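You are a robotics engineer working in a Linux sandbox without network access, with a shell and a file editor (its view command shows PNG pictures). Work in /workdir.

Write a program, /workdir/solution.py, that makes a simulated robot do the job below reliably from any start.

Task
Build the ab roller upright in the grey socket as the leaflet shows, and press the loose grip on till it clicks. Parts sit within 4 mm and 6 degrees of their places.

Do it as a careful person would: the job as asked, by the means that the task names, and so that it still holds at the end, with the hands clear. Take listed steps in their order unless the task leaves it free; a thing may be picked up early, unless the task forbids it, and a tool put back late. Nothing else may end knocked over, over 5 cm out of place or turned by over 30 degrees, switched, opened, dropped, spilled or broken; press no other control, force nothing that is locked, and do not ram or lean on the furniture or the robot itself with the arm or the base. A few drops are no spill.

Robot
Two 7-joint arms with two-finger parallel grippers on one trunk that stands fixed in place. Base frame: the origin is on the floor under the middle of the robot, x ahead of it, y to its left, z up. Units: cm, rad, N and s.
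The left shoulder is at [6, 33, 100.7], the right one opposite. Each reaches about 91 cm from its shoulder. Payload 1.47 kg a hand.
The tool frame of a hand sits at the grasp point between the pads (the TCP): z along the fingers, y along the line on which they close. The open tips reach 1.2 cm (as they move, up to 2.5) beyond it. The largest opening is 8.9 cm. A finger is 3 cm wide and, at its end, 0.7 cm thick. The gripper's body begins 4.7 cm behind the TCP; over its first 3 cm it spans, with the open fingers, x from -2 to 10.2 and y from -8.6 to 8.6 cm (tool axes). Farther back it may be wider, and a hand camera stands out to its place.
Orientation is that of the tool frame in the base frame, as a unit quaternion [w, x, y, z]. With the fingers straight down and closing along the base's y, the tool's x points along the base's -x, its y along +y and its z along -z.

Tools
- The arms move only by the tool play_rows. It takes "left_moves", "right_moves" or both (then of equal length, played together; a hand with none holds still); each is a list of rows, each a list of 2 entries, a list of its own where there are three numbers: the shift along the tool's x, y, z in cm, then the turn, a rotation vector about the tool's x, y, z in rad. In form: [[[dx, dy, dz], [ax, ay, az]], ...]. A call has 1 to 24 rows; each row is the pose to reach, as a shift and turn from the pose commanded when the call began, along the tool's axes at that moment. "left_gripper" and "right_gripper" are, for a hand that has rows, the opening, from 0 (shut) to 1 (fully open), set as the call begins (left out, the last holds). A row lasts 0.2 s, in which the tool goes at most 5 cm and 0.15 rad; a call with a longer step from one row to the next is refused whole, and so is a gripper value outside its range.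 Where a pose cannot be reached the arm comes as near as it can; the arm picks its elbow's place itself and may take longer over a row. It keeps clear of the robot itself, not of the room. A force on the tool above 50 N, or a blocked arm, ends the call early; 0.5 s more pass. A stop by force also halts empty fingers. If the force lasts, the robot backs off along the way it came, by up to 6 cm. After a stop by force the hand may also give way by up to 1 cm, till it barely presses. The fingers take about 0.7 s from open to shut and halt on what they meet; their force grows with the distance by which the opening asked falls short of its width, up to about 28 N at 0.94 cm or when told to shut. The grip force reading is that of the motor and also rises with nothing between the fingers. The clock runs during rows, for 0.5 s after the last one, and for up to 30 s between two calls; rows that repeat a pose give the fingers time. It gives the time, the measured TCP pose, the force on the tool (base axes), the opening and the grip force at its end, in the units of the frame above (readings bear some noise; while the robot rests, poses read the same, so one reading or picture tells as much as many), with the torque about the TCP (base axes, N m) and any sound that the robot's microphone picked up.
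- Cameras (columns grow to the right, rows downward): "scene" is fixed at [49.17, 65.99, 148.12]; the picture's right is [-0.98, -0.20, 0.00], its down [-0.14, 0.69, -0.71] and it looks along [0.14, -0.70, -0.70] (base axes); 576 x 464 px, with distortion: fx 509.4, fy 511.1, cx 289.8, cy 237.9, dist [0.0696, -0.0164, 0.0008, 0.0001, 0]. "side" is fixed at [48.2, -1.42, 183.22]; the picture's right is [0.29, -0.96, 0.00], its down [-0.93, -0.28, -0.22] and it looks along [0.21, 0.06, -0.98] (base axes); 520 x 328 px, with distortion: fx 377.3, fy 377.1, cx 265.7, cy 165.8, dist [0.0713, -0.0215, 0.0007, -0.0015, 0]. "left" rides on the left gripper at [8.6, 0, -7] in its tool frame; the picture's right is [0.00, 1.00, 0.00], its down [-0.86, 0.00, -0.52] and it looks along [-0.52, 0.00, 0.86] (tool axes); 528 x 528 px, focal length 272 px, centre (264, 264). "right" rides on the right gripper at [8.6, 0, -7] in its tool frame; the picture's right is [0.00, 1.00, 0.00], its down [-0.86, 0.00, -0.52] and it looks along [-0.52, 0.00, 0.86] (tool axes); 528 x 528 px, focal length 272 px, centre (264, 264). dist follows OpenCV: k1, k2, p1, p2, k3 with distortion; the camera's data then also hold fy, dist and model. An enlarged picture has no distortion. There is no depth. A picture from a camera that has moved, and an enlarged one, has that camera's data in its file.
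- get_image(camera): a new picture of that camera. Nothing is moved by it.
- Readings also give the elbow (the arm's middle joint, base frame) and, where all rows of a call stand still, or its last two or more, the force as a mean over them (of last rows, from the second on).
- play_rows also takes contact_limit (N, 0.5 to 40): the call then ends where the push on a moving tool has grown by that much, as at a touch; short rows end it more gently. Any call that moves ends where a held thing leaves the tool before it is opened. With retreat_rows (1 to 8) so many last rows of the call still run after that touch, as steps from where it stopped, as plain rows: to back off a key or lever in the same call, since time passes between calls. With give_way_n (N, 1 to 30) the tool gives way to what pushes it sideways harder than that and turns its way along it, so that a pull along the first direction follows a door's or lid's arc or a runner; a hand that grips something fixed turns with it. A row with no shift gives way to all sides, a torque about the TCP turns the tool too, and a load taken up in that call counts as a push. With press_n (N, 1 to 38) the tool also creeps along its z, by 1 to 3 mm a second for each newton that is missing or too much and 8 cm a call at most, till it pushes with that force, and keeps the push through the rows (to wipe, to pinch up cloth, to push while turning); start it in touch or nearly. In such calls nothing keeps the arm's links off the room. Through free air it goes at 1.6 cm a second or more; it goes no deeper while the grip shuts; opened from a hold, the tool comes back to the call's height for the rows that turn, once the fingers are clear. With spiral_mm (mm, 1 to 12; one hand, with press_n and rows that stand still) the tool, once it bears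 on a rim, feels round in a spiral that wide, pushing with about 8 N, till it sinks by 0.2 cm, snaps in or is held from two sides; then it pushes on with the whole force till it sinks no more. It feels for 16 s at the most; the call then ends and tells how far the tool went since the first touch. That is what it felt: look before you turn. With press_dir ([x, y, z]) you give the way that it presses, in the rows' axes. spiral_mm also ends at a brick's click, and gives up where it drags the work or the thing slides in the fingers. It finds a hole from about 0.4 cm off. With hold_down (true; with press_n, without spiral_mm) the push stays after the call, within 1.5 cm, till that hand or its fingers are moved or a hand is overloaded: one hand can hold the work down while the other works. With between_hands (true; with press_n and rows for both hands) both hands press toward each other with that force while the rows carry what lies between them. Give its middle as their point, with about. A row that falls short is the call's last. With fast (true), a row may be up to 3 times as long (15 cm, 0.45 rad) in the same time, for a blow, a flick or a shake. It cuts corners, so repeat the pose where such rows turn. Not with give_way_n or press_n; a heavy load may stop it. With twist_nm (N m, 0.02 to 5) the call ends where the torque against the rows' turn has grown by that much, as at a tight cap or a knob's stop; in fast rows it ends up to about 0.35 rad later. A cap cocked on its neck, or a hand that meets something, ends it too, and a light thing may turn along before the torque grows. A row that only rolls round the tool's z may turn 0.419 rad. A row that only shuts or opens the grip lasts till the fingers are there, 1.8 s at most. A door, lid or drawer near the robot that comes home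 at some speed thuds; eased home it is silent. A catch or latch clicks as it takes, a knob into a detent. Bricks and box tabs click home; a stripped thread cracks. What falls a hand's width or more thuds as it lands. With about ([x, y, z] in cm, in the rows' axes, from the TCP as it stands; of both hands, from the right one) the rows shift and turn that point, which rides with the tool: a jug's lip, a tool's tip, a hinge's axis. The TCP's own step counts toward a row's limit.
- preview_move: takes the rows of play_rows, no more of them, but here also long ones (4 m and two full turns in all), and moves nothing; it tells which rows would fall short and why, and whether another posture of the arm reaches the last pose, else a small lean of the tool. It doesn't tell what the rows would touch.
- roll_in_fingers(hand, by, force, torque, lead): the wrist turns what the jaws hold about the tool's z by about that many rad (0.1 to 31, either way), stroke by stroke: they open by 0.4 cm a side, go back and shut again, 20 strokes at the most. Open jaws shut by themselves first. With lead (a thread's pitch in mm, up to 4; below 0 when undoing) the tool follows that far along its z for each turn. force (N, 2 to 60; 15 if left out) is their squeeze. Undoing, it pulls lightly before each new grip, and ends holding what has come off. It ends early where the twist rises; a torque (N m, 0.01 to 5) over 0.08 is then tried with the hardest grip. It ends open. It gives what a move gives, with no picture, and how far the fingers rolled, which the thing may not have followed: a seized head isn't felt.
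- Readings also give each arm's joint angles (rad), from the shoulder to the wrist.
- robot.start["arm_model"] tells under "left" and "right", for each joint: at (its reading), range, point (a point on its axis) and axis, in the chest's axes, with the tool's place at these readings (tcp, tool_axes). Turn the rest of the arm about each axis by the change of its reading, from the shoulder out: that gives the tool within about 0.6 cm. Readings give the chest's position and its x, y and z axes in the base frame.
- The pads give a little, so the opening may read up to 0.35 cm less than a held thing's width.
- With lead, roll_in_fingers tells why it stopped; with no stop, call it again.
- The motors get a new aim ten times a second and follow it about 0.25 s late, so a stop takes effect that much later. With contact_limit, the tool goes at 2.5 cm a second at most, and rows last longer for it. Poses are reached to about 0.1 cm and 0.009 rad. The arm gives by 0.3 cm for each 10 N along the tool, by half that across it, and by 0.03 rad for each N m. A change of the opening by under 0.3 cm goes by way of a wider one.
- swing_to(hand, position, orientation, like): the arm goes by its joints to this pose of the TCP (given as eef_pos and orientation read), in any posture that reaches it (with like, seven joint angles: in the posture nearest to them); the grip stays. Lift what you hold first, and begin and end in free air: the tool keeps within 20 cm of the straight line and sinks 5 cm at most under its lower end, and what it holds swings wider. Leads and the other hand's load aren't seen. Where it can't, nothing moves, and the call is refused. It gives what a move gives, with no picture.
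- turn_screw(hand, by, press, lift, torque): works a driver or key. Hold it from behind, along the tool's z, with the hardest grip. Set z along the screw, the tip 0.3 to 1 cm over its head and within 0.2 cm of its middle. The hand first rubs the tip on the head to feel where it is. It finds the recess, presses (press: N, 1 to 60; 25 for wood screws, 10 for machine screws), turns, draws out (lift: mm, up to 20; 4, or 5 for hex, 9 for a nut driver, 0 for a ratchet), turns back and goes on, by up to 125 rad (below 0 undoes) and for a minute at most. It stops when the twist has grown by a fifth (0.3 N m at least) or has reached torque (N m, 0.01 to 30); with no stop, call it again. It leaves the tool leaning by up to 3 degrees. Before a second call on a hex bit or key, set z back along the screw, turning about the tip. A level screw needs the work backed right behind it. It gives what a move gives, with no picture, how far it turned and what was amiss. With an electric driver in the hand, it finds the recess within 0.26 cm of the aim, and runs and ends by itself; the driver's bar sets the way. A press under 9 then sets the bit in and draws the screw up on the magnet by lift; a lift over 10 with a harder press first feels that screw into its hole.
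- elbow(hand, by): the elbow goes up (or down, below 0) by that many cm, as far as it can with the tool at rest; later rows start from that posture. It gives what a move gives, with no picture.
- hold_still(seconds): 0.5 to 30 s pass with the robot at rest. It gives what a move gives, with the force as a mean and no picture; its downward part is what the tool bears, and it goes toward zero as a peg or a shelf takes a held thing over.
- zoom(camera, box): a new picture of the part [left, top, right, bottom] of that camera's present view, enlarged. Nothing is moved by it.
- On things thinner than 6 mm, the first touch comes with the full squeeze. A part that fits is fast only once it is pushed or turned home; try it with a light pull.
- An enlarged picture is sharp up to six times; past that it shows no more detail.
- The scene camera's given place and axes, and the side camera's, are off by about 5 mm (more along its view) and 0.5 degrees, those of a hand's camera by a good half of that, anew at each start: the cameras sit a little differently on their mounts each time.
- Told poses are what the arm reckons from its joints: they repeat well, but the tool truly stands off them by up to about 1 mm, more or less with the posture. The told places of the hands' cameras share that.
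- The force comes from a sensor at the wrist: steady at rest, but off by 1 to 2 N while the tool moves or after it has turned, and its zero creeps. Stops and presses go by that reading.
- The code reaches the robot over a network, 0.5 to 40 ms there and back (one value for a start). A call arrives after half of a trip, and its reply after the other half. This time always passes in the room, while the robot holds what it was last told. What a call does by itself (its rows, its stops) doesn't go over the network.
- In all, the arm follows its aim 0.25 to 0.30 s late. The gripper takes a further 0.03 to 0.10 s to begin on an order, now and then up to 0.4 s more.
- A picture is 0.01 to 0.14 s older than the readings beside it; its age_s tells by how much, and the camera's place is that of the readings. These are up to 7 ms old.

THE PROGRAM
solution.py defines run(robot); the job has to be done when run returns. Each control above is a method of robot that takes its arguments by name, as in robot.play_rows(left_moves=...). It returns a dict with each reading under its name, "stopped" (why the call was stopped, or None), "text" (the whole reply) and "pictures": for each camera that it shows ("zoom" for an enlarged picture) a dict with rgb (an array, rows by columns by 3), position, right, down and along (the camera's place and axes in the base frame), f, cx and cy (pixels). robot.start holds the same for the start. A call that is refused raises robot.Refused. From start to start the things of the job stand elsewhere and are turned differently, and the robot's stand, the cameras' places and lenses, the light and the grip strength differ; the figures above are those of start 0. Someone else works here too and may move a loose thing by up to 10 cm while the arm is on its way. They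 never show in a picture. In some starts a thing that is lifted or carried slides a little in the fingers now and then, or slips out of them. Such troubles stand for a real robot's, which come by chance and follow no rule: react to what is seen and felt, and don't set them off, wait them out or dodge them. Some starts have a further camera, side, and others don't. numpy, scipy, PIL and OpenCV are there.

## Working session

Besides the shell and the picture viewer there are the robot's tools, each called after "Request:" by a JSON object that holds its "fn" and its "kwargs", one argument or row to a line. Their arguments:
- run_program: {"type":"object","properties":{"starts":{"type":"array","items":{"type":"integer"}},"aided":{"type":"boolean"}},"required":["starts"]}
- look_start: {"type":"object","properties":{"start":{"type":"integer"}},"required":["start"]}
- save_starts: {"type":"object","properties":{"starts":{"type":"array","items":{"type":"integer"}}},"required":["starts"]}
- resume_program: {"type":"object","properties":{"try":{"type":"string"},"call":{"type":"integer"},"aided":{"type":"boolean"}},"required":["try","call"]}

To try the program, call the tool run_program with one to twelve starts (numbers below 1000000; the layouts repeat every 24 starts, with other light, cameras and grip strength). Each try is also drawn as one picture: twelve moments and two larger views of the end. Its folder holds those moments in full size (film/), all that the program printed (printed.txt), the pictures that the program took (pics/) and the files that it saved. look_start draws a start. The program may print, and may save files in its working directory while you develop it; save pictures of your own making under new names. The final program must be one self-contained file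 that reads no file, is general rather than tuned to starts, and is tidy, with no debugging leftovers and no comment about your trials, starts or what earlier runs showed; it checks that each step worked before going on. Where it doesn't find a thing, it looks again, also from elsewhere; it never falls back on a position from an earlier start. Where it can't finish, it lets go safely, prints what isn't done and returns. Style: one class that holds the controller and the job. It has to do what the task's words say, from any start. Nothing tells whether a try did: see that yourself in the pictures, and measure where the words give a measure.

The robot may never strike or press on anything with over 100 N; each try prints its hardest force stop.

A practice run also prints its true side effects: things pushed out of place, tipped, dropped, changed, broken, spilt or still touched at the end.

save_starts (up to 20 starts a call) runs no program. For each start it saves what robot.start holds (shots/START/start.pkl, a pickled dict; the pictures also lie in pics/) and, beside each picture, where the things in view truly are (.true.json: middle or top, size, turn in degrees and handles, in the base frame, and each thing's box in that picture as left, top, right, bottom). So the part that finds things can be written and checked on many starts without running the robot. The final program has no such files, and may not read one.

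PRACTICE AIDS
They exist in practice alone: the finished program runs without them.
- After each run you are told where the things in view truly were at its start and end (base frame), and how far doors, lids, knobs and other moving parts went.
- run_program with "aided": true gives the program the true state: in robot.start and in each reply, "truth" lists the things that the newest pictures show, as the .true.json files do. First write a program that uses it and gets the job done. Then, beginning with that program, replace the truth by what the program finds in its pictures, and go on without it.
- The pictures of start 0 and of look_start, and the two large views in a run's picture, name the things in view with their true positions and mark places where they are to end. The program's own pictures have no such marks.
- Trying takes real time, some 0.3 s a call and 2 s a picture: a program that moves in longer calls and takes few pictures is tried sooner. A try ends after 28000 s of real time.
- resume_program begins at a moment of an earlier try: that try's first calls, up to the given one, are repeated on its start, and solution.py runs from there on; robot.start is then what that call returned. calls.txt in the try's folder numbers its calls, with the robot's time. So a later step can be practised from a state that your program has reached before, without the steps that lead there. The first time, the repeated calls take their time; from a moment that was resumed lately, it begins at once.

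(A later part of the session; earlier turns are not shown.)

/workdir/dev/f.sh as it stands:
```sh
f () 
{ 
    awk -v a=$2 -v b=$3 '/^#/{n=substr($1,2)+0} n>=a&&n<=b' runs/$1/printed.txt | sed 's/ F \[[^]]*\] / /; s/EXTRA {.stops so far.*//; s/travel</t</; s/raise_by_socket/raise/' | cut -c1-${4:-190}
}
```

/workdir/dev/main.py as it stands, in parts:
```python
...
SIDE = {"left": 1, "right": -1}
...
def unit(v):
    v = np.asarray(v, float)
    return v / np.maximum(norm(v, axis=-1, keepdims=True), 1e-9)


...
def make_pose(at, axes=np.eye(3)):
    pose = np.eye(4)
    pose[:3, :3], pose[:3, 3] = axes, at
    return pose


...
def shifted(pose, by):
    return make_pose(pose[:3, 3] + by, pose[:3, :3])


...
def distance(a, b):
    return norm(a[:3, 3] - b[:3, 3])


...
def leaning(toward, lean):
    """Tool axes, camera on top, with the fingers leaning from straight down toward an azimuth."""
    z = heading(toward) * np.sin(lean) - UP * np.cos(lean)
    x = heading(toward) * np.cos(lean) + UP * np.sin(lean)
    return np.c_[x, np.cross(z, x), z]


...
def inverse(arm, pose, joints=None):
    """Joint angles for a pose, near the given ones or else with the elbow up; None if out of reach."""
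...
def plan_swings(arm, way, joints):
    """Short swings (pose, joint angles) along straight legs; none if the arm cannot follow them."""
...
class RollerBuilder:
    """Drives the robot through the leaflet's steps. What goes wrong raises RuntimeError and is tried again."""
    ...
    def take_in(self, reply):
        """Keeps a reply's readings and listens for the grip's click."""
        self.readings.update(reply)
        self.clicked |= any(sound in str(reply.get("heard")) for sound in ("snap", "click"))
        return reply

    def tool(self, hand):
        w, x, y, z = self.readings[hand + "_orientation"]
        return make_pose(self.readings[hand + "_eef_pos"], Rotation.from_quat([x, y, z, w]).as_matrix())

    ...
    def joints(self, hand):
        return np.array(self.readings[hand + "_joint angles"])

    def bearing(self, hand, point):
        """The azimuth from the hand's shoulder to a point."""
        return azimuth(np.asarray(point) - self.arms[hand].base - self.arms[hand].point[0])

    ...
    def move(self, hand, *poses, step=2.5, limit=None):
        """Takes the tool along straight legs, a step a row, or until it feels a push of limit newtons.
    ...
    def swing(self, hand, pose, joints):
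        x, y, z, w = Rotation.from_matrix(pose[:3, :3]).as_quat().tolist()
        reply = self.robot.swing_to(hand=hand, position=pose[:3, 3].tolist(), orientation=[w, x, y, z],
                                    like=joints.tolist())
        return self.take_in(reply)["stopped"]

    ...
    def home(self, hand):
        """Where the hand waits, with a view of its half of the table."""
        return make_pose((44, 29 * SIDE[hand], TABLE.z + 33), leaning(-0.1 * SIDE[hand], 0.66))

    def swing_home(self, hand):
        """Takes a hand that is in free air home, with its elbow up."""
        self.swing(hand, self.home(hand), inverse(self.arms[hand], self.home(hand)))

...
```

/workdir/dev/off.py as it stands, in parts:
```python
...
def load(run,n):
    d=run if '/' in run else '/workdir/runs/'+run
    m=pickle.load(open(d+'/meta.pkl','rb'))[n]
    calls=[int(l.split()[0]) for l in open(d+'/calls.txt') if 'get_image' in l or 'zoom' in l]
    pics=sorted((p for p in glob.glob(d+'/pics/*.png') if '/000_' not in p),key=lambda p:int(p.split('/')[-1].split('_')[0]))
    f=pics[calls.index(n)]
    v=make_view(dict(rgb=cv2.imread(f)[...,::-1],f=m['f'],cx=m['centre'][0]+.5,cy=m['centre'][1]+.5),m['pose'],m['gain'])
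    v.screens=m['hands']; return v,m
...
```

```bash
cd /workdir; . dev/f.sh; f 025_start77 258 340 230
```

```text
#258 368.9 swing<t<raise r [62.02, -45.54, 105.83] J [-0.2, -0.1, -0.0, 2.5, 0.0, -0.4, -0.0] w 2.92 24.1 IN [-1.5  0.   1.4] tilt 0  
#259 369.9 swing<t<raise r [62.0, -45.59, 112.43] J [-0.2, -0.2, 0.0, 2.4, 0.1, -0.2, -0.1] w 2.92 23.5 IN [-1.4 -0.   1.4] tilt 0  
#260 370.8 swing<t<raise r [63.57, -40.01, 112.44] J [-0.1, -0.2, 0.0, 2.4, 0.1, -0.2, -0.1] w 2.92 23.8 IN [-1.4  0.   1.4] tilt 0  
#261 371.8 swing<t<raise r [65.13, -34.28, 112.39] J [-0.0, -0.1, 0.0, 2.3, 0.1, -0.2, -0.1] w 2.92 24.1 IN [-1.4  0.   1.5] tilt 0  
#262 372.9 swing<t<raise r [66.67, -28.8, 112.39] J [0.1, -0.1, -0.0, 2.3, 0.1, -0.1, -0.1] w 2.92 24.5 IN [-1.4  0.   1.4] tilt 0  
#263 374.2 swing<t<raise r [68.24, -22.5, 112.54] J [0.3, -0.0, -0.1, 2.2, 0.3, -0.1, -0.3] w 2.92 24.3 IN [-1.4  0.1  1.5] tilt 0  
#264 375.4 swing<t<aim_camera l [46.24, 23.24, 108.87] J [0.2, -0.7, 0.0, 2.7, -0.0, 0.5, 0.1] w 8.88 0.0 IN [-1.4  0.   1.4] tilt 0  
#265 376.3 swing<t<aim_camera l [48.37, 17.45, 110.65] J [0.3, -0.6, 0.0, 2.6, -0.0, 0.3, 0.1] w 8.88 0.1 IN [-1.5  0.1  1.5] tilt 0  
#266 377.4 swing<t<aim_camera l [50.58, 11.5, 112.31] J [0.4, -0.5, 0.1, 2.5, -0.0, 0.1, 0.1] w 8.88 0.0 IN [-1.3 -0.1  1.4] tilt 0  
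#267 378.3 swing<t<aim_camera l [52.66, 5.73, 114.22] J [0.4, -0.3, 0.1, 2.4, -0.0, -0.0, 0.1] w 8.88 0.1 IN [-1.4  0.   1.4] tilt 1  
#268 379.2 swing<t<aim_camera l [54.75, 0.02, 116.03] J [0.4, -0.2, 0.2, 2.3, -0.1, -0.2, 0.1] w 8.88 0.1 IN [-1.5  0.1  1.5] tilt 0  
#269 380.3 swing<t<aim_camera l [57.08, -6.1, 117.64] J [0.4, 0.0, 0.2, 2.1, 0.0, -0.3, -0.0] w 8.88 0.1 IN [-1.3 -0.   1.4] tilt 0  
   fit see_held grip pic 270 [ 68.65 -23.57 109.94] z [ 0.31  0.4  57.3 ] yaw 22 sup 0.99 err [-0.25 -0.57 -0.76] tilt 0 yaw -67.0
#271 382.3 swing<t<aim_camera l [58.66, -1.43, 114.78] J [0.4, -0.0, 0.2, 2.2, 0.0, -0.3, -0.0] w 8.88 0.1 IN [-1.3 -0.   1.4] tilt 0  
#272 384.1 swing<t<aim_camera l [59.87, 2.97, 111.75] J [0.4, 0.0, 0.1, 2.3, 0.1, -0.4, -0.0] w 8.88 0.0 IN [-1.1 -0.3  1.3] tilt 1  
#273 384.9 swing<t<aim_camera l [61.41, 7.08, 109.25] J [0.3, 0.0, 0.1, 2.4, 0.0, -0.5, -0.0] w 8.88 0.1 IN [-1.3 -0.6  1.3] tilt 5  
Trouble: the left hand did not arrive (it fell short).
===== grip 5
#274 386.6 swing<t<go_home l [57.67, 10.97, 109.05] J [0.3, -0.2, 0.1, 2.5, 0.1, -0.3, -0.1] w 8.88 0.1 IN [-1.6  0.6  1.5] tilt 1 STOP (right hand): the force on the tool passed its limit at 50 N 
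#275 387.3 go_home<put_down<free_hand l [57.55, 11.76, 109.59] J [0.3, -0.2, 0.1, 2.5, 0.1, -0.3, -0.1] w 8.88 0.0 IN [-1.5  0.4  1.5] tilt 10 STOP in row 2 (right hand): the force on the tool passed its limi 
Trouble: the left hand did not arrive (stopped (right hand): the force on the tool passed its limit at 50 N (the readings are from after the stop); the commanded pose is now the measured one).
===== grip 5
#276 388.4 swing<t<go_home l [54.09, 15.7, 108.35] J [0.2, -0.4, 0.2, 2.6, 0.2, -0.1, -0.0] w 8.88 0.1 IN [-1.1 -0.5  1.3] tilt 15  
#277 389.4 swing<t<go_home l [50.1, 20.82, 108.43] J [0.2, -0.6, 0.0, 2.7, -0.0, 0.1, 0.1] w 8.88 0.1 IN [-1.5  0.3  1.4] tilt 16  
#278 390.5 swing<t<go_home l [47.38, 24.22, 107.73] J [0.2, -0.7, 0.0, 2.7, -0.0, 0.4, 0.1] w 8.88 0.0 IN [-1.4  0.   1.5] tilt 13  
#279 391.5 swing<t<go_home l [43.88, 28.73, 106.53] J [0.1, -0.8, 0.0, 2.7, -0.0, 0.6, 0.0] w 8.88 0.1 IN [-1.3 -0.2  1.4] tilt 16  
#280 394.0 swing<t<put_down r [59.17, -1.39, 124.84] J [1.1, -0.1, -0.4, 2.1, 0.5, -0.2, -0.6] w 2.92 24.1 IN [-1.5 -0.   1.5] tilt 14  
#281 396.2 swing<t<put_down r [59.38, -6.23, 120.66] J [0.5, -0.2, -0.1, 2.3, -0.1, -0.3, 0.1] w 2.92 24.1 IN [-1.5  0.1  1.4] tilt 13  
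#282 397.1 swing<t<put_down r [59.82, -11.09, 116.27] J [0.4, -0.2, -0.1, 2.4, -0.0, -0.4, 0.0] w 2.92 23.8 IN [-1.4 -0.   1.4] tilt 11  
#283 398.0 swing<t<put_down r [60.13, -16.03, 111.89] J [0.4, -0.1, -0.1, 2.5, -0.0, -0.5, 0.0] w 2.92 24.2 IN [-1.4 -0.   1.4] tilt 10  
#284 398.9 swing<t<put_down r [60.52, -20.96, 107.41] J [0.3, -0.1, -0.1, 2.6, -0.0, -0.6, 0.0] w 2.92 24.0 IN [-1.4  0.1  1.4] tilt 8  
#285 399.9 swing<t<put_down r [60.83, -25.88, 102.92] J [0.3, 0.0, -0.2, 2.6, -0.0, -0.7, 0.0] w 2.92 24.0 IN [-1.4  0.1  1.4] tilt 6  
#286 400.9 swing<t<put_down r [61.22, -30.85, 98.61] J [0.0, 0.1, -0.0, 2.6, -0.0, -0.8, 0.0] w 2.92 23.1 IN [-1.4  0.   1.4] tilt 5  
#287 401.8 swing<t<put_down r [61.62, -35.76, 94.19] J [-0.0, 0.3, -0.1, 2.6, -0.0, -0.9, 0.0] w 2.92 24.2 IN [-1.5  0.   1.4] tilt 3  
#288 402.7 swing<t<put_down r [61.96, -40.61, 89.68] J [-0.1, 0.4, -0.0, 2.5, -0.0, -0.9, 0.0] w 2.92 23.6 IN [-1.4  0.   1.4] tilt 2  
#289 403.6 swing<t<put_down r [62.31, -45.55, 85.32] J [-0.2, 0.6, -0.0, 2.4, 0.0, -1.0, 0.0] w 2.92 24.5 IN [-1.4  0.   1.4] tilt 0  
#290 409.1 put_down<free_hand r [62.36, -45.56, 81.16] J [-0.2, 0.7, -0.0, 2.4, 0.0, -1.1, 0.0] w 2.92 23.9 IN [-1.4  0.   1.3] tilt 0 STOP in row 23 (right hand): touch; the 
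#291 410.6 set_fingers<let_go<put_down r [62.36, -45.56, 81.16] J [-0.2, 0.7, -0.0, 2.4, 0.0, -1.1, 0.0] w 6.03 0.0 IN [-1.5  0.   1.4] tilt 0  
#292 412.6 let_go<put_down<free_hand r [62.34, -45.58, 87.16] J [-0.2, 0.5, -0.0, 2.5, 0.0, -0.9, 0.0] w 6.03 0.0   
#293 413.8 swing<t<go_home r [58.61, -42.22, 91.13] J [-0.2, 0.2, 0.0, 2.6, -0.0, -0.7, -0.0] w 6.03 0.0   
#294 415.1 swing<t<go_home r [55.0, -38.93, 95.11] J [-0.2, -0.1, 0.0, 2.8, -0.1, -0.4, 0.0] w 6.03 0.0   
#295 416.4 swing<t<go_home r [51.31, -35.57, 99.1] J [-0.0, -0.4, -0.1, 2.8, -0.1, -0.1, 0.1] w 6.03 0.0   
#296 417.6 swing<t<go_home r [47.63, -32.27, 103.02] J [0.0, -0.7, -0.0, 2.8, 0.0, 0.3, -0.0] w 6.03 0.1   
#297 418.8 swing<t<go_home r [43.95, -28.95, 106.99] J [0.1, -0.8, 0.0, 2.7, 0.0, 0.6, 0.0] w 6.03 0.1   
#298 420.3 set_fingers<go_home<survey r [43.94, -28.96, 106.98] J [0.1, -0.8, 0.0, 2.7, 0.0, 0.6, 0.0] w 8.88 0.1   
   survey grip [ 63.11 -46.04  79.05] 1.00
#301 423.7 t<aim_camera<measure r [57.58, -44.77, 94.58] J [-0.1, 0.0, -0.2, 2.2, 0.0, 0.6, -0.0] w 8.88 0.0   
#303 425.3 swing<t<aim_camera r [55.08, -43.97, 91.92] J [-0.1, -0.1, -0.2, 2.5, -0.0, 0.2, 0.0] w 8.88 0.0   
#304 426.6 swing<t<aim_camera r [52.52, -43.36, 89.25] J [-0.2, -0.0, -0.1, 2.8, 0.0, -0.3, -0.0] w 8.88 0.0   
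   fit measure grip pic 305 [ 62.93 -45.73  79.19] z [ 0.12  0.36 57.3 ] yaw 0 sup 0.94 err [ 0.03 -0.03 -0.01] tilt 0 yaw -90.0
   measured grip [ 62.93 -45.73  79.19] z [ 0.12  0.36 57.3 ] yaw 0 sup 0.94 err [ 0.03 -0.03 -0.01] tilt 0 yaw -90.0
   plan right cost -1.8 lean 1.10 out [0. 0. 1.] at [ 62.9 -45.7  79.2]
#306 428.6 set_fingers<t<take r [52.55, -43.37, 89.27] J [-0.2, -0.0, -0.1, 2.8, 0.0, -0.3, -0.0] w 5.99 0.0   
#307 430.0 swing<t<take r [55.88, -44.2, 88.9] J [-0.4, 0.1, -0.0, 2.6, -0.5, -0.5, 0.2] w 5.99 0.1   
#308 431.0 swing<t<take r [59.13, -44.97, 88.57] J [-0.5, 0.3, 0.1, 2.5, -0.7, -0.7, 0.2] w 5.99 0.1   
#309 431.9 swing<t<take r [62.42, -45.82, 88.21] J [-0.6, 0.5, 0.1, 2.3, -0.9, -0.9, 0.2] w 5.99 0.1   
   fit take grip pic 310 [ 62.91 -45.76  79.19] z [ 0.13  0.36 57.3 ] yaw -0 sup 1.00 err [ 0.01 -0.06 -0.01] tilt 0 yaw -90.0
#311 436.0 take r [62.38, -45.8, 81.28] J [-0.6, 0.7, 0.1, 2.3, -0.7, -1.0, 0.1] w 5.99 0.0   
#312 437.7 set_fingers<take r [62.36, -45.8, 81.25] J [-0.6, 0.7, 0.1, 2.3, -0.7, -1.0, 0.1] w 2.92 24.5   
#313 439.5 take r [62.39, -45.88, 86.25] J [-0.6, 0.6, 0.1, 2.3, -0.8, -0.9, 0.2] w 2.92 23.5 IN [-1.5  0.   1.4] tilt 0  
#314 454.8 swing<t<raise r [62.38, -45.89, 86.25] J [-0.4, 0.5, 0.1, 2.4, -0.4, -0.9, 0.1] w 2.92 23.8 IN [-1.5 -0.   1.4] tilt 1  
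#315 456.0 swing<t<raise r [62.34, -45.89, 86.3] J [-0.2, 0.5, 0.0, 2.5, 0.0, -0.9, -0.0] w 2.92 23.8 IN [-1.5 -0.   1.5] tilt 2  
#316 457.1 swing<t<raise r [58.64, -42.49, 90.41] J [-0.2, 0.2, 0.0, 2.6, -0.0, -0.7, -0.0] w 2.92 23.9 IN [-1.5  0.   1.4] tilt 6  
#317 458.4 swing<t<raise r [54.95, -39.15, 94.61] J [-0.2, -0.1, 0.0, 2.7, -0.1, -0.4, 0.1] w 2.92 23.5 IN [-1.4 -0.   1.4] tilt 11  
#318 459.5 swing<t<raise r [51.35, -35.7, 98.78] J [-0.0, -0.4, -0.0, 2.8, 0.0, -0.1, -0.0] w 2.92 23.5 IN [-1.4  0.1  1.4] tilt 16  
#319 460.6 swing<t<raise r [47.67, -32.35, 102.94] J [0.0, -0.7, -0.0, 2.8, 0.0, 0.3, -0.0] w 2.92 24.0 IN [-1.4  0.   1.5] tilt 20  
#320 461.9 swing<t<raise r [43.97, -29.0, 107.04] J [0.1, -0.8, 0.0, 2.7, 0.0, 0.6, 0.0] w 2.92 23.8 IN [-1.4 -0.   1.4] tilt 25  
#321 463.1 swing<t<raise r [50.07, -27.47, 108.4] J [0.1, -0.6, 0.0, 2.6, 0.0, 0.4, 0.0] w 2.92 23.9 IN [-1.4  0.   1.4] tilt 19  
#322 464.1 swing<t<raise r [56.11, -25.95, 109.76] J [0.1, -0.4, 0.0, 2.5, 0.0, 0.2, 0.0] w 2.92 24.1 IN [-1.5  0.1  1.5] tilt 13  
#323 465.0 swing<t<raise r [62.18, -24.43, 111.14] J [0.1, -0.2, 0.0, 2.4, 0.0, 0.0, 0.0] w 2.92 23.3 IN [-1.4  0.   1.4] tilt 6  
#324 466.0 swing<t<raise r [68.23, -22.89, 112.5] J [0.2, -0.0, 0.0, 2.2, 0.0, -0.1, -0.0] w 2.92 24.0 IN [-1.5  0.   1.4] tilt 0  
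#325 467.5 swing<t<raise r [68.23, -22.61, 112.65] J [0.2, -0.0, 0.0, 2.2, 0.5, -0.1, -0.4] w 2.92 24.2 IN [-1.5 -0.   1.4] tilt 0  
#326 468.6 swing<t<aim_camera l [45.78, 22.56, 108.53] J [0.2, -0.8, 0.0, 2.7, -0.0, 0.5, 0.1] w 8.88 0.1 IN [-1.5  0.   1.4] tilt 0  
#327 470.4 swing<t<aim_camera l [48.22, 16.9, 110.32] J [0.3, -0.6, 0.0, 2.6, -0.0, 0.3, 0.1] w 8.88 0.0 IN [-1.4 -0.1  1.4] tilt 0  
#328 472.1 swing<t<aim_camera l [50.47, 10.83, 111.98] J [0.4, -0.5, 0.1, 2.5, -0.0, 0.1, 0.1] w 8.88 0.0 IN [-1.3 -0.1  1.4] tilt 2  
#329 473.0 swing<t<aim_camera l [52.53, 4.46, 113.47] J [0.4, -0.3, 0.2, 2.4, -0.1, -0.0, 0.2] w 8.88 0.1 IN [-1.3 -0.2  1.4] tilt 5  
#330 473.9 swing<t<aim_camera l [54.78, -1.08, 115.8] J [0.4, -0.2, 0.2, 2.3, -0.1, -0.2, 0.1] w 8.88 0.0 IN [-1.6  0.2  1.5] tilt 6  
#331 475.0 swing<t<aim_camera l [57.15, -6.97, 117.72] J [0.4, 0.0, 0.2, 2.1, -0.0, -0.3, 0.0] w 8.88 0.1 IN [-1.6  0.1  1.4] tilt 7  
#332 476.4 swing<unwind<travel l [57.29, -7.57, 117.96] J [0.4, 0.0, 0.3, 2.1, 0.0, -0.3, -0.0] w 8.92 0.0 IN [-1.5  0.1  1.5] tilt 0 STOP (right hand): the force on the tool passed its limit at 50 N 
   fit see_held grip pic 333 [ 68.52 -22.61 110.06] z [-1.45 -0.42 57.28] yaw 0 sup 0.51 err [-0.18 -0.01  0.06] tilt 0 yaw -90.0
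   fit see_held grip pic 333 [ 68.55 -22.6  108.98] z [-0.75 -0.32 57.29] yaw 0 sup 0.45 err [-0.15 -0.   -1.02] tilt 0 yaw -90.0
   fit see_held grip pic 333 [ 68.55 -22.6  108.97] z [-0.77 -0.33 57.29] yaw 0 sup 0.45 err [-0.15 -0.   -1.03] tilt 0 yaw -90.0
   fit see_held grip pic 333 [ 69.01 -22.52 105.27] z [-14.75  -2.97  55.29] yaw 0 sup 0.18 err [ 0.31  0.08 -4.73] tilt 0 yaw -90.0
   fit see_held grip pic 333 [ 68.84 -22.55 103.97] z [-4.53 -0.99 57.11] yaw 0 sup 0.10 err [ 0.14  0.05 -6.03] tilt 0 yaw -90.0
   fit see_held grip pic 333 [ 69.28 -22.46 100.69] z [ 2.7   0.42 57.23] yaw 0 sup 0.16 err [ 0.58  0.14 -9.31] tilt 0 yaw -90.0
   fit see_held grip pic 333 [ 68.98 -22.52 100.71] z [ 8.31  1.51 56.67] yaw 0 sup 0.18 err [ 0.28  0.08 -9.29] tilt 0 yaw -90.0
   fit see_held grip pic 333 [ 68.52 -22.61 110.06] z [-1.43 -0.41 57.28] yaw 0 sup 0.51 err [-0.18 -0.01  0.06] tilt 0 yaw -90.0
   fit see_held grip pic 333 [ 68.52 -22.61 110.06] z [-1.42 -0.42 57.28] yaw 0 sup 0.50 err [-0.18 -0.01  0.06] tilt 0 yaw -90.0
   fit see_held grip pic 333 [ 68.62 -22.6  106.88] z [14.46  2.71 55.38] yaw 0 sup 0.00 err [-0.08  0.   -3.12] tilt 0 yaw -90.0
   fit see_held grip pic 333 [ 68.29 -22.66 105.63] z [13.67  2.55 55.59] yaw 0 sup 0.13 err [-0.41 -0.06 -4.37] tilt 0 yaw -90.0
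   fit see_held grip pic 333 [ 67.95 -22.73 104.19] z [14.4   2.69 55.4 ] yaw 0 sup 0.13 err [-0.75 -0.13 -5.81] tilt 0 yaw -90.0
   fit see_held grip pic 333 [ 66.92 -22.92 101.85] z [23.23  4.42 52.19] yaw -1 sup 0.16 err [-1.78 -0.32 -8.15] tilt 0 yaw -90.0
   fit see_held grip pic 333 [ 67.13 -22.89 101.86] z [18.95  3.58 53.96] yaw -0 sup 0.14 err [-1.57 -0.29 -8.14] tilt 0 yaw -90.0
   fit see_held grip pic 333 [ 68.52 -22.61 110.06] z [-1.43 -0.41 57.28] yaw 0 sup 0.51 err [-0.18 -0.01  0.06] tilt 0 yaw -90.0
   fit see_held grip pic 333 [ 68.52 -22.61 110.06] z [-1.41 -0.42 57.28] yaw 0 sup 0.51 err [-0.18 -0.01  0.06] tilt 0 yaw -90.0
   fit see_held grip pic 333 [ 68.55 -22.6  108.97] z [-0.79 -0.34 57.29] yaw 0 sup 0.45 err [-0.15 -0.   -1.03] tilt 0 yaw -90.0
   fit see_held grip pic 333 [ 68.75 -22.57 106.14] z [-16.31  -3.26  54.83] yaw -0 sup 0.17 err [ 0.05  0.03 -3.86] tilt 0 yaw -90.0
   fit see_held grip pic 333 [ 69.36 -22.45 103.94] z [-14.8   -2.98  55.27] yaw 0 sup 0.16 err [ 0.66  0.15 -6.06] tilt 0 yaw -90.0
   fit see_held grip pic 333 [ 70.13 -22.3  101.09] z [-15.04  -3.03  55.21] yaw 0 sup 0.16 err [ 1.43  0.3  -8.91] tilt 0 yaw -90.0
   fit see_held grip pic 333 [ 70.19 -22.29 101.09] z [-15.82  -3.18  54.98] yaw -0 sup 0.16 err [ 1.49  0.31 -8.91] tilt 0 yaw -90.0
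   fit see_held grip pic 333 [ 68.52 -22.61 110.06] z [-1.41 -0.41 57.28] yaw 0 sup 0.50 err [-0.18 -0.01  0.06] tilt 0 yaw -90.0
   fit see_held grip pic 333 [ 68.71 -22.58 108.97] z [ 2.47  0.34 57.25] yaw 0 sup 0.39 err [ 0.01  0.02 -1.03] tilt 0 yaw -90.0
   fit see_held grip pic 333 [ 68.65 -22.59 106.79] z [15.64  2.93 55.05] yaw 0 sup 0.10 err [-0.05  0.01 -3.21] tilt 0 yaw -90.0
   fit see_held grip pic 333 [ 68.41 -22.64 105.92] z [15.45  2.89 55.1 ] yaw 0 sup 0.12 err [-0.29 -0.04 -4.08] tilt 0 yaw -90.0
   fit see_held grip pic 333 [ 68.06 -22.71 104.62] z [15.72  2.95 55.02] yaw 0 sup 0.12 err [-0.64 -0.11 -5.38] tilt 0 yaw -90.0
   fit see_held grip pic 333 [ 66.89 -22.93 101.89] z [24.64  4.68 51.52] yaw -1 sup 0.19 err [-1.81 -0.33 -8.11] tilt 0 yaw -90.0
   fit see_held grip pic 333 [ 66.83 -22.94 101.88] z [25.59  4.88 51.03] yaw -1 sup 0.16 err [-1.87 -0.34 -8.12] tilt 0 yaw -90.0
   fit see_held grip pic 333 [ 68.52 -22.61 110.07] z [-1.46 -0.42 57.28] yaw 0 sup 0.52 err [-0.18 -0.01  0.07] tilt 0 yaw -90.0
   fit see_held grip pic 333 [ 69.3  -22.46 108.44] z [-24.6   -4.87  51.52] yaw -1 sup 0.00 err [ 0.6   0.14 -1.56] tilt 0 yaw -90.0
   fit see_held grip pic 333 [ 67.86 -22.75 108.91] z [-10.42  -2.11  56.3 ] yaw 0 sup 0.40 err [-0.84 -0.15 -1.09] tilt 0 yaw -90.0
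   fit see_held grip pic 333 [ 68.96 -22.53 105.37] z [-16.24  -3.25  54.85] yaw -0 sup 0.18 err [ 0.26  0.07 -4.63] tilt 0 yaw -90.0
   fit see_held grip pic 333 [ 69.26 -22.47 104.33] z [-16.49  -3.3   54.78] yaw -0 sup 0.15 err [ 0.56  0.13 -5.67] tilt 0 yaw -90.0
   fit see_held grip pic 333 [ 71.04 -22.12 101.28] z [-41.6   -8.14  38.55] yaw -5 sup 0.23 err [ 2.34  0.48 -8.72] tilt 0 yaw -90.0
   fit see_held grip pic 333 [ 71.04 -22.13 101.26] z [-41.46  -8.11  38.71] yaw -5 sup 0.22 err [ 2.34  0.47 -8.74] tilt 0 yaw -90.0
#334 483.3 swing<unwind<travel l [57.29, -7.59, 117.96] J [0.5, 0.0, 0.2, 2.1, 0.2, -0.3, -0.1] w 8.88 0.0 IN [-1.4 -0.   1.5] tilt 10  
#335 484.5 swing<t<aim_camera l [58.81, -2.2, 115.24] J [0.4, 0.0, 0.2, 2.2, 0.1, -0.3, -0.1] w 8.88 0.1 IN [-1.4 -0.   1.4] tilt 10  
#336 485.4 swing<t<aim_camera l [60.26, 3.17, 112.43] J [0.4, 0.0, 0.2, 2.3, 0.0, -0.4, -0.0] w 8.88 0.0 IN [-1.5  0.   1.5] tilt 10  
#337 486.3 swing<t<aim_camera l [61.81, 8.47, 109.71] J [0.3, 0.0, 0.1, 2.4, 0.0, -0.5, -0.0] w 8.88 0.2 IN [-1.5  0.   1.5] tilt 10  
#338 487.6 swing<unwind<travel r [64.62, -6.13, 122.79] J [0.4, -0.0, 0.1, 2.0, 0.4, -0.2, -0.4] w 2.92 23.9 IN [-1.4 -0.   1.4] tilt 11  
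#339 488.9 swing<t<bring r [67.54, -5.94, 117.58] J [0.5, 0.1, -0.0, 2.0, 0.3, -0.1, -0.3] w 2.92 24.6 IN [-1.4  0.1  1.4] tilt 4  
#340 490.1 swing<t<bring r [70.45, -5.99, 112.41] J [0.3, 0.2, 0.1, 1.9, 0.1, -0.1, -0.1] w 2.92 23.8 IN [-1.5  0.1  1.5] tilt 1  
   fit see_held grip pic 341 [ 70.84  -5.91 110.57] z [ 1.06  0.72 57.29] yaw 14 sup 0.99 err [-0.16 -0.21  0.17] tilt 1 yaw -77.0
```

```bash
cd /workdir; . dev/f.sh; f 025_start76 284 304 230; ls runs/025_start76 runs/025_start76/film | head -60; sed -n 288,296p runs/025_start76/calls.txt | cut -c1-400
```

```text
#284 390.5 swing<t<raise r [68.24, -22.93, 99.27] J [0.2, 0.2, 0.0, 2.3, 0.0, -0.5, -0.0] w 2.92 20.2 IN [-1.5 -0.   1.4] tilt 0  
#285 391.6 swing<t<raise r [68.31, -23.01, 105.81] J [0.2, 0.1, 0.0, 2.3, 0.0, -0.3, -0.0] w 2.92 21.2 IN [-1.4 -0.   1.4] tilt 0  
#286 392.9 swing<t<raise r [68.21, -22.78, 112.38] J [0.1, -0.0, 0.0, 2.2, -0.1, -0.1, 0.1] w 2.92 20.7 IN [-1.5  0.   1.4] tilt 0  
#287 394.1 swing<t<aim_camera l [46.18, 23.19, 108.87] J [0.2, -0.7, 0.0, 2.7, -0.0, 0.5, 0.1] w 8.87 0.1 IN [-1.4  0.   1.4] tilt 0  
#288 395.8 swing<t<aim_camera l [48.33, 17.39, 110.63] J [0.3, -0.6, 0.0, 2.6, -0.0, 0.3, 0.1] w 8.87 0.1 IN [-1.4 -0.1  1.5] tilt 1  
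#289 396.8 swing<t<aim_camera l [50.65, 12.24, 112.31] J [0.4, -0.5, 0.1, 2.5, -0.0, 0.1, 0.1] w 8.87 0.1 IN [-1.4  0.2  1.4] tilt 1  
#290 397.7 swing<t<aim_camera l [52.88, 6.59, 113.91] J [0.4, -0.3, 0.1, 2.4, -0.0, -0.0, 0.1] w 8.87 0.1 IN [-1.4 -0.   1.4] tilt 1  
#291 398.6 swing<t<aim_camera l [54.34, -1.32, 115.78] J [0.4, -0.2, 0.2, 2.3, -0.1, -0.2, 0.1] w 8.87 0.1 IN [-1.6 -0.6  1.5] tilt 2  
#292 399.6 swing<t<aim_camera l [56.27, -7.38, 117.55] J [0.4, 0.0, 0.2, 2.1, -0.0, -0.3, 0.0] w 8.87 0.2 IN [-1.7 -0.2  1.5] tilt 1  
#293 400.6 swing<unwind<travel l [55.64, -8.53, 117.66] J [0.5, 0.0, 0.2, 2.1, 0.0, -0.3, -0.0] w 8.87 0.0 IN [-1.7 -0.3  1.6] tilt 1  
   fit see_held grip pic 294 [ 67.27 -28.71 113.17] z [-1.05 -1.46 57.27] yaw 9 sup 0.97 err [-2.03 -1.21  3.37] tilt 2 yaw -74.0
#295 401.8 swing<unwind<travel l [55.7, -8.46, 117.77] J [0.5, 0.0, 0.2, 2.1, 0.1, -0.3, -0.1] w 8.87 0.2 IN [-1.6  0.1  1.5] tilt 2  
#296 402.8 swing<t<aim_camera l [57.38, -3.47, 115.19] J [0.4, -0.0, 0.2, 2.2, -0.0, -0.3, -0.0] w 8.87 0.0 IN [-1.6 -0.   1.5] tilt 2  
#297 403.8 swing<t<aim_camera l [59.92, 3.62, 112.39] J [0.4, -0.0, 0.1, 2.3, -0.0, -0.4, 0.0] w 8.87 0.0 IN [-1.3  0.5  1.4] tilt 3  
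#298 404.6 swing<t<aim_camera l [61.93, 8.82, 109.39] J [0.3, 0.0, 0.1, 2.4, -0.0, -0.5, 0.0] w 8.87 0.0 IN [-1.3 -0.1  1.4] tilt 3  
#299 405.8 swing<unwind<travel r [67.13, -19.77, 108.35] J [0.2, 0.0, -0.0, 2.2, -0.1, -0.1, 0.1] w 2.84 21.1 IN [-1.6 -0.5  1.5] tilt 4  
#300 406.7 swing<t<bring r [69.39, -16.76, 109.53] J [0.3, 0.1, -0.0, 2.1, -0.1, -0.1, 0.1] w 2.92 21.5 IN [-1.4  0.1  1.4] tilt 2  
#301 408.4 swing<t<bring r [70.58, -10.13, 109.25] J [0.4, 0.2, -0.1, 2.0, -0.1, -0.1, 0.1] w 2.92 21.0 IN [-1.4 -0.   1.4] tilt 2  
#302 410.2 swing<t<bring r [72.38, -5.49, 109.81] J [0.4, 0.3, -0.0, 1.9, -0.1, -0.1, 0.1] w 2.92 20.0 IN [-1.4  0.   1.4] tilt 1  
   fit see_held grip pic 303 [ 72.86  -5.33 110.93] z [ 6.72  2.97 56.83] yaw 27 sup 0.25 err [-0.04 -0.03  3.03] tilt 1 yaw -56.0
   fit see_held grip pic 303 [ 72.89  -5.35 107.87] z [ 1.25  0.81 57.28] yaw 27 sup 0.98 err [-0.01 -0.05 -0.03] tilt 1 yaw -56.0
#304 412.3 thread r [70.38, -6.21, 109.55] J [0.4, 0.2, -0.1, 2.0, -0.1, -0.2, 0.1] w 2.92 21.1 IN [-1.4  0.   1.4] tilt 0  
   fit see_held grip pic 305 [ 70.91  -6.05 107.66] z [ 0.01 -0.04 57.3 ] yaw 27 sup 1.00 err [-0.09 -0.05 -0.04] tilt 0 yaw -56.0
runs/025_start76:
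calls.txt
f016.jpg
f017.jpg
f030.jpg
f031.jpg
f043.jpg
f052.jpg
f065.jpg
f068.jpg
f070.jpg
f083.jpg
f099.jpg
f102.jpg
f118.jpg
f125.jpg
f135.jpg
f138.jpg
f140.jpg
f151.jpg
f162.jpg
f166.jpg
f172.jpg
f174.jpg
f176.jpg
f188.jpg
f195.jpg
f199.jpg
f208.jpg
f210.jpg
f212.jpg
f224.jpg
f235.jpg
f238.jpg
f247.jpg
f251.jpg
f253.jpg
f262.jpg
f273.jpg
f277.jpg
f294.jpg
f303.jpg
f305.jpg
f320.jpg
film
film.png
meta.pkl
pics
printed.txt
solution.py

runs/025_start76/film:
00_0s.png
01_26s.png
02_48s.png
03_74s.png
04_96s.png
05_122s.png
06_154s.png
07_196s.png
288 395.8 s swing_to
289 396.8 s swing_to
290 397.7 s swing_to
291 398.6 s swing_to
292 399.6 s swing_to
293 400.6 s swing_to
294 400.6 s zoom
295 401.8 s swing_to
296 402.8 s swing_to
```

```bash
cd /workdir; export PYTHONPATH=dev:$PYTHONPATH; python -B -c "
import pickle,numpy as np
s=pickle.load(open('shots/0/start.pkl','rb'))
print(s['arm_model']['right'])
"
```

```text
{'at': [0.93881, -0.16703, -0.43162, 2.06804, -0.07295, 1.22662, -2.60194], 'range': [[-3.05433, 3.05433], [-2.02458, 2.05949], [-3.05433, 3.05433], [-0.05236, 3.15905], [-3.05433, 3.05433], [-1.65806, 3.10669], [-3.05433, 3.05433]], 'point': [[6.0, -33.0, 0.0], [6.0, -33.0, 0.0], [3.12, -36.93, 28.89], [7.67, -34.43, 29.69], [37.9, -17.08, 25.39], [37.9, -17.08, 25.39], [44.42, -13.19, 15.69]], 'axis': [[0.0, 0.0, 1.0], [-0.8068, 0.5908, 0.0], [-0.0982, -0.1341, 0.9861], [-0.4891, 0.8695, 0.0695], [0.8085, 0.4818, -0.3378], [-0.5117, 0.8592, 0.0009], [-0.0008, 0.0006, -1.0]], 'slides': [False, False, False, False, False, False, False], 'tcp': [44.41, -13.18, 0.71], 'tool_axes': [[-1.0, 0.0025, 0.0008], [0.0025, 1.0, 0.0006], [-0.0008, 0.0006, -1.0]]}
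```

```bash
cd /workdir; cat > dev/exp1.py <<'E'

def run(robot):
    B = RollerBuilder(robot)
    def show(tag):
        r = B.readings
        print(tag, r['t'], 'R', r['right_eef_pos'], np.round(r['right_joint angles'], 2).tolist(), 'F', r['right_ft_force'], '| L', r['left_eef_pos'], r['stopped'])
    for h in SIDE: B.swing_home(h)
    for lean in (1.1, 1.35):
        at = np.array([68.2, -22.8, 112.4])
        goal = make_pose(at, leaning(B.bearing('right', at), lean))
        for mode in ('hold', 'rows', 'swings'):
            print('---', lean, mode)
            for s in plan_swings(B.arms['right'], [B.tool('right'), goal], B.joints('right')): B.swing('right', *s)
            show('arrived')
            far = shifted(B.home('left'), (12, 8, 4))
            for i in range(8):
                p = far if i % 2 == 0 else B.home('left')
                if mode == 'hold': B.take_in(robot.hold_still(seconds=1.5))
                elif mode == 'rows': B.move('left', p)
                else: B.swing('left', p, inverse(B.arms['left'], p))
                show(mode)
                if distance(B.tool('right'), goal) > 5: break
            B.swing_home('right')
E
cat dev/main.py dev/exp1.py > solution.py
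```

```text
(no output)
```

Request:
{"fn": "run_program", "kwargs": {
  "starts": [77],
  "aided": true
}}

```text
start 77: the program ran to its end; ended at 138 s after 80 calls; force stops 0; side effects: none; picture: runs/026_start77/film.png
truly, at the start (base frame, cm): roller axle middle [57.7, 9.9, 77.5], turned -4.0 degrees; spacer ring middle [54.4, -15.7, 74.5], turned -36.0 degrees; roller wheel middle [76.3, 25.3, 75.5], turned -142.0 degrees; roller wheel middle [77.3, -27.3, 75.5], turned -38.0 degrees; spacer ring middle [61.4, -23.0, 74.5], turned -56.0 degrees; roller grip middle [62.6, -45.7, 79.2], turned -90.0 degrees; axle rest middle [57.9, 12.0, 75.7], turned -94.0 degrees
truly, at the end (base frame, cm): roller axle middle [57.7, 9.9, 77.5], turned -4.0 degrees; spacer ring middle [54.4, -15.7, 74.5], turned -36.0 degrees; roller wheel middle [76.3, 25.3, 75.5], turned -142.0 degrees; roller wheel middle [77.3, -27.3, 75.5], turned -38.0 degrees; spacer ring middle [61.4, -23.0, 74.5], turned -56.0 degrees; roller grip middle [62.6, -45.7, 79.2], turned -90.0 degrees; axle rest middle [57.9, 12.0, 75.7], turned -94.0 degrees
09, 0.02, 2.28, -0.0, -0.57, 0.0] F [0.5, -1.4, 4.0] | L [44.06, 29.0, 107.0] None
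--- 1.35 rows
arrived 97.8 R [68.22, -22.79, 112.42] [0.12, 0.09, 0.05, 2.28, 0.01, -0.57, -0.01] F [0.3, -1.3, 4.0] | L [44.06, 29.02, 107.0] None
rows 99.7 R [68.22, -22.8, 112.42] [0.12, 0.09, 0.05, 2.28, 0.01, -0.58, -0.01] F [0.3, -1.4, 4.2] | L [55.97, 37.02, 111.01] None
rows 101.7 R [68.22, -22.79, 112.41] [0.12, 0.09, 0.05, 2.28, 0.01, -0.58, -0.01] F [0.4, -1.4, 4.0] | L [43.95, 28.95, 107.0] None
rows 103.8 R [68.23, -22.81, 112.42] [0.12, 0.09, 0.05, 2.28, 0.01, -0.58, -0.01] F [0.3, -1.6, 4.0] | L [56.02, 37.09, 111.06] None
rows 106.0 R [68.22, -22.8, 112.41] [0.12, 0.09, 0.05, 2.28, 0.01, -0.58, -0.01] F [0.4, -1.2, 4.1] | L [44.01, 29.04, 106.95] None
rows 108.1 R [68.22, -22.8, 112.42] [0.12, 0.09, 0.05, 2.28, 0.01, -0.58, -0.01] F [0.4, -1.4, 4.0] | L [56.01, 36.91, 110.98] None
rows 110.0 R [68.22, -22.79, 112.41] [0.12, 0.09, 0.05, 2.28, 0.01, -0.58, -0.01] F [0.5, -1.3, 3.9] | L [43.93, 29.05, 106.99] None
rows 112.1 R [68.22, -22.8, 112.42] [0.12, 0.09, 0.05, 2.28, 0.01, -0.58, -0.01] F [0.4, -1.5, 3.8] | L [56.06, 37.02, 111.0] None
rows 114.3 R [68.22, -22.79, 112.41] [0.12, 0.09, 0.05, 2.28, 0.01, -0.58, -0.01] F [0.4, -1.4, 4.0] | L [43.99, 29.03, 106.97] None
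--- 1.35 swings
arrived 120.9 R [68.18, -22.8, 112.49] [0.12, 0.08, 0.04, 2.28, -0.0, -0.56, -0.0] F [0.3, -1.5, 3.8] | L [43.99, 29.04, 106.96] None
swings 122.1 R [68.19, -22.81, 112.43] [0.12, 0.09, 0.04, 2.28, 0.0, -0.57, -0.0] F [0.4, -1.4, 4.1] | L [56.1, 37.04, 111.01] None
swings 123.4 R [68.17, -22.78, 112.43] [0.12, 0.08, 0.04, 2.28, -0.0, -0.57, -0.0] F [0.2, -1.4, 4.0] | L [44.04, 28.98, 107.01] None
swings 125.5 R [68.18, -22.8, 112.43] [0.12, 0.08, 0.04, 2.28, -0.0, -0.57, -0.0] F [0.4, -1.3, 3.9] | L [55.96, 36.99, 110.97] None
swings 127.5 R [68.19, -22.8, 112.43] [0.12, 0.08, 0.04, 2.28, -0.0, -0.57, -0.0] F [0.5, -1.4, 3.9] | L [44.03, 28.97, 106.97] None
swings 129.6 R [68.19, -22.8, 112.43] [0.12, 0.08, 0.04, 2.28, -0.0, -0.57, -0.0] F [0.4, -1.5, 4.0] | L [55.95, 36.98, 110.92] None
swings 131.6 R [68.19, -22.8, 112.43] [0.12, 0.08, 0.04, 2.28, -0.0, -0.57, -0.0] F [0.3, -1.4, 4.0] | L [44.02, 29.0, 106.98] None
swings 133.7 R [68.18, -22.8, 112.43] [0.12, 0.08, 0.04, 2.28, -0.0, -0.57, -0.0] F [0.2, -1.4, 4.0] | L [55.9, 36.99, 111.04] None
swings 135.7 R [68.18, -22.8, 112.43] [0.12, 0.08, 0.04, 2.28, -0.0, -0.57, -0.0] F [0.4, -1.4, 4.0] | L [44.01, 28.98, 106.95] None
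```

```bash
cd /workdir; head -31 runs/026_start77/printed.txt | cut -c1-125
```

```text
--- 1.1 hold
arrived 11.3 R [68.25, -22.8, 112.44] [0.15, -0.01, 0.02, 2.18, 0.04, -0.14, -0.03] F [0.2, -1.3, 4.0] | L [44.01, 29.03, 106
hold 13.3 R [68.24, -22.8, 112.43] [0.15, -0.01, 0.02, 2.18, 0.04, -0.14, -0.03] F [0.0, -1.3, 3.8] | L [44.01, 29.02, 106.98
hold 15.3 R [68.24, -22.79, 112.43] [0.15, -0.01, 0.02, 2.18, 0.04, -0.14, -0.03] F [0.0, -1.3, 3.8] | L [44.01, 29.02, 106.9
hold 17.4 R [68.24, -22.79, 112.43] [0.15, -0.01, 0.02, 2.18, 0.04, -0.14, -0.03] F [0.1, -1.2, 3.8] | L [44.01, 29.02, 106.9
hold 19.4 R [68.24, -22.79, 112.43] [0.15, -0.01, 0.02, 2.18, 0.04, -0.14, -0.03] F [0.1, -1.3, 3.8] | L [44.01, 29.02, 106.9
hold 21.4 R [68.24, -22.79, 112.43] [0.15, -0.01, 0.02, 2.18, 0.04, -0.14, -0.03] F [0.1, -1.4, 3.8] | L [44.01, 29.02, 106.9
hold 23.4 R [68.24, -22.79, 112.43] [0.15, -0.01, 0.02, 2.18, 0.04, -0.14, -0.03] F [0.2, -1.3, 3.9] | L [44.01, 29.02, 106.9
hold 25.4 R [68.24, -22.79, 112.43] [0.15, -0.01, 0.02, 2.18, 0.04, -0.14, -0.03] F [0.2, -1.1, 3.7] | L [44.01, 29.02, 106.9
hold 27.4 R [68.24, -22.79, 112.43] [0.15, -0.01, 0.02, 2.18, 0.04, -0.14, -0.03] F [0.0, -1.2, 3.8] | L [44.01, 29.02, 106.9
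--- 1.1 rows
arrived 33.3 R [68.17, -22.74, 112.42] [0.12, -0.01, 0.04, 2.18, 0.01, -0.13, -0.01] F [0.0, -1.0, 3.8] | L [44.01, 29.04, 10
rows 35.2 R [68.21, -22.84, 112.41] [0.11, -0.01, 0.04, 2.18, -0.04, -0.14, 0.04] F [0.1, -1.2, 3.6] | L [56.0, 37.1, 111.02]
rows 37.4 R [68.21, -22.84, 112.4] [0.1, -0.01, 0.04, 2.18, -0.08, -0.13, 0.07] F [-0.1, -1.1, 3.6] | L [43.96, 28.95, 106.95
rows 39.5 R [68.21, -22.84, 112.41] [0.1, -0.01, 0.05, 2.18, -0.1, -0.13, 0.09] F [0.1, -1.0, 3.8] | L [56.07, 36.9, 111.01] 
rows 41.5 R [68.21, -22.82, 112.4] [0.09, -0.01, 0.05, 2.18, -0.12, -0.13, 0.11] F [0.1, -1.3, 3.8] | L [43.92, 29.11, 107.11
rows 43.4 R [68.21, -22.83, 112.41] [0.09, -0.01, 0.05, 2.18, -0.12, -0.13, 0.11] F [-0.1, -1.0, 3.9] | L [55.98, 37.03, 110.
rows 45.4 R [68.2, -22.82, 112.4] [0.09, -0.01, 0.05, 2.18, -0.12, -0.13, 0.11] F [-0.1, -1.1, 3.9] | L [43.98, 28.93, 107.0]
rows 47.5 R [68.21, -22.82, 112.4] [0.09, -0.01, 0.05, 2.18, -0.12, -0.13, 0.11] F [0.0, -1.2, 3.8] | L [56.08, 36.96, 111.02
rows 49.6 R [68.21, -22.82, 112.4] [0.09, -0.01, 0.05, 2.18, -0.13, -0.13, 0.11] F [0.1, -1.3, 3.7] | L [43.95, 29.02, 106.95
--- 1.1 swings
arrived 55.6 R [68.18, -22.8, 112.42] [0.13, -0.01, 0.04, 2.18, 0.02, -0.13, -0.02] F [-0.1, -1.4, 3.7] | L [43.99, 29.05, 10
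swings 57.6 R [68.18, -22.8, 112.41] [0.13, -0.01, 0.04, 2.18, 0.01, -0.14, -0.01] F [-0.1, -1.3, 3.9] | L [55.93, 37.01, 110
swings 58.9 R [68.18, -22.79, 112.4] [0.13, -0.01, 0.04, 2.18, 0.01, -0.14, -0.01] F [0.2, -1.2, 3.9] | L [43.92, 28.94, 106.
swings 60.1 R [68.2, -22.83, 112.42] [0.13, -0.01, 0.04, 2.18, 0.01, -0.14, -0.01] F [-0.1, -1.1, 3.8] | L [55.98, 37.02, 111
swings 62.2 R [68.18, -22.81, 112.42] [0.13, -0.01, 0.04, 2.18, 0.01, -0.14, -0.0] F [-0.2, -1.2, 3.8] | L [44.06, 28.97, 107
swings 63.5 R [68.19, -22.83, 112.41] [0.13, -0.01, 0.04, 2.18, 0.0, -0.14, -0.0] F [-0.1, -1.3, 3.9] | L [56.04, 37.05, 111.
swings 64.7 R [68.16, -22.78, 112.42] [0.13, -0.01, 0.04, 2.18, 0.0, -0.14, -0.0] F [0.0, -1.2, 3.8] | L [44.03, 28.99, 107.0
swings 66.8 R [68.18, -22.8, 112.41] [0.13, -0.01, 0.04, 2.18, 0.0, -0.14, -0.0] F [-0.1, -1.0, 3.7] | L [55.96, 36.95, 111.0
swings 68.9 R [68.18, -22.81, 112.42] [0.13, -0.01, 0.04, 2.18, 0.0, -0.14, -0.0] F [-0.1, -1.2, 3.7] | L [44.05, 29.0, 106.9
--- 1.35 hold
```

```bash
cd /workdir; python dev/sum.py 019 02 | grep -v "max|" | awk -F'|' '{n=0; for(i=2;i<=NF;i++) if($i ~ /slid/ && $i ~ /aim_camera|go_home/) n++; printf "%s:%d ", $1, n}'; echo; cat > dev/exp1.py <<'E'

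def run(robot):
    import pickle
    s = pickle.load(open('/workdir/shots/0/start.pkl','rb')) if 0 else None
    r = robot.start
    def show(tag, r):
        print(tag, r['t'], 'R', r['right_eef_pos'], np.round(r['right_joint angles'], 2).tolist(), 'F', r['right_ft_force'], '| L', r['left_eef_pos'], np.round(r['left_joint angles'], 2).tolist(), r['stopped'])
    show('start', r)
    m = MODEL
    arm = Bag(base=r["chest position"], at=np.array(m["at"]), point=np.array(m["point"]), axis=unit(m["axis"]), range=np.array(m["range"]), tool=make_pose(m["tcp"], np.array(m["tool_axes"]).T))
    def tool(r, hand='left'):
        w, x, y, z = r[hand + "_orientation"]
        return make_pose(r[hand + "_eef_pos"], Rotation.from_quat([x, y, z, w]).as_matrix())
    for goal in GOALS:
        for pose, joints in plan_swings(arm, [tool(r), np.array(goal)], np.array(r['left_joint angles'])):
            x, y, z, w = Rotation.from_matrix(pose[:3, :3]).as_quat().tolist()
            r = robot.swing_to(hand='left', position=pose[:3, 3].tolist(), orientation=[w, x, y, z], like=joints.tolist())
            show('swing', r)
    print(r['text'])
    for i in range(3):
        show('hold', robot.hold_still(seconds=0.5))
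    print(' '*2500)
E
export PYTHONPATH=dev:$PYTHONPATH; python -B - <<'E' > dev/exp1_data.py
import pickle,numpy as np
from main import *
s=pickle.load(open('shots/0/start.pkl','rb'))
print('MODEL =',s['arm_model']['left'])
M=pickle.load(open('runs/025_start77/meta.pkl','rb'))
def tool(r, hand='left'):
    w, x, y, z = r[hand + "_orientation"]
    return make_pose(r[hand + "_eef_pos"], Rotation.from_quat([x, y, z, w]).as_matrix())
print('GOALS =',[tool(M[270]['readings']).tolist(), tool(M[341]['readings']).tolist()])
E
cat dev/main.py dev/exp1_data.py dev/exp1.py > solution.py
```

```text
019_start43 :0 019_start44 :0 019_start45 :0 019_start46 :0 019_start47 :0 019_start48 :0 020_start49 :0 020_start50 :0 020_start51 :0 020_start52 :0 020_start53 :0 020_start54 :0 021_start55 :0 021_start56 :0 021_start57 :0 021_start58 :0 022_start59 :0 022_start60 :0 022_start61 :0 022_start62 :0 023_start63 :0 023_start64 :0 023_start65 :0 023_start66 :0 024_start67 :0 024_start68 :0 024_start69 :0 025_start70 :0 025_start71 :0 025_start72 :4 025_start73 :0 025_start74 :0 025_start75 :8 025_start76 :4 025_start77 :2 026_start77 :0 
```

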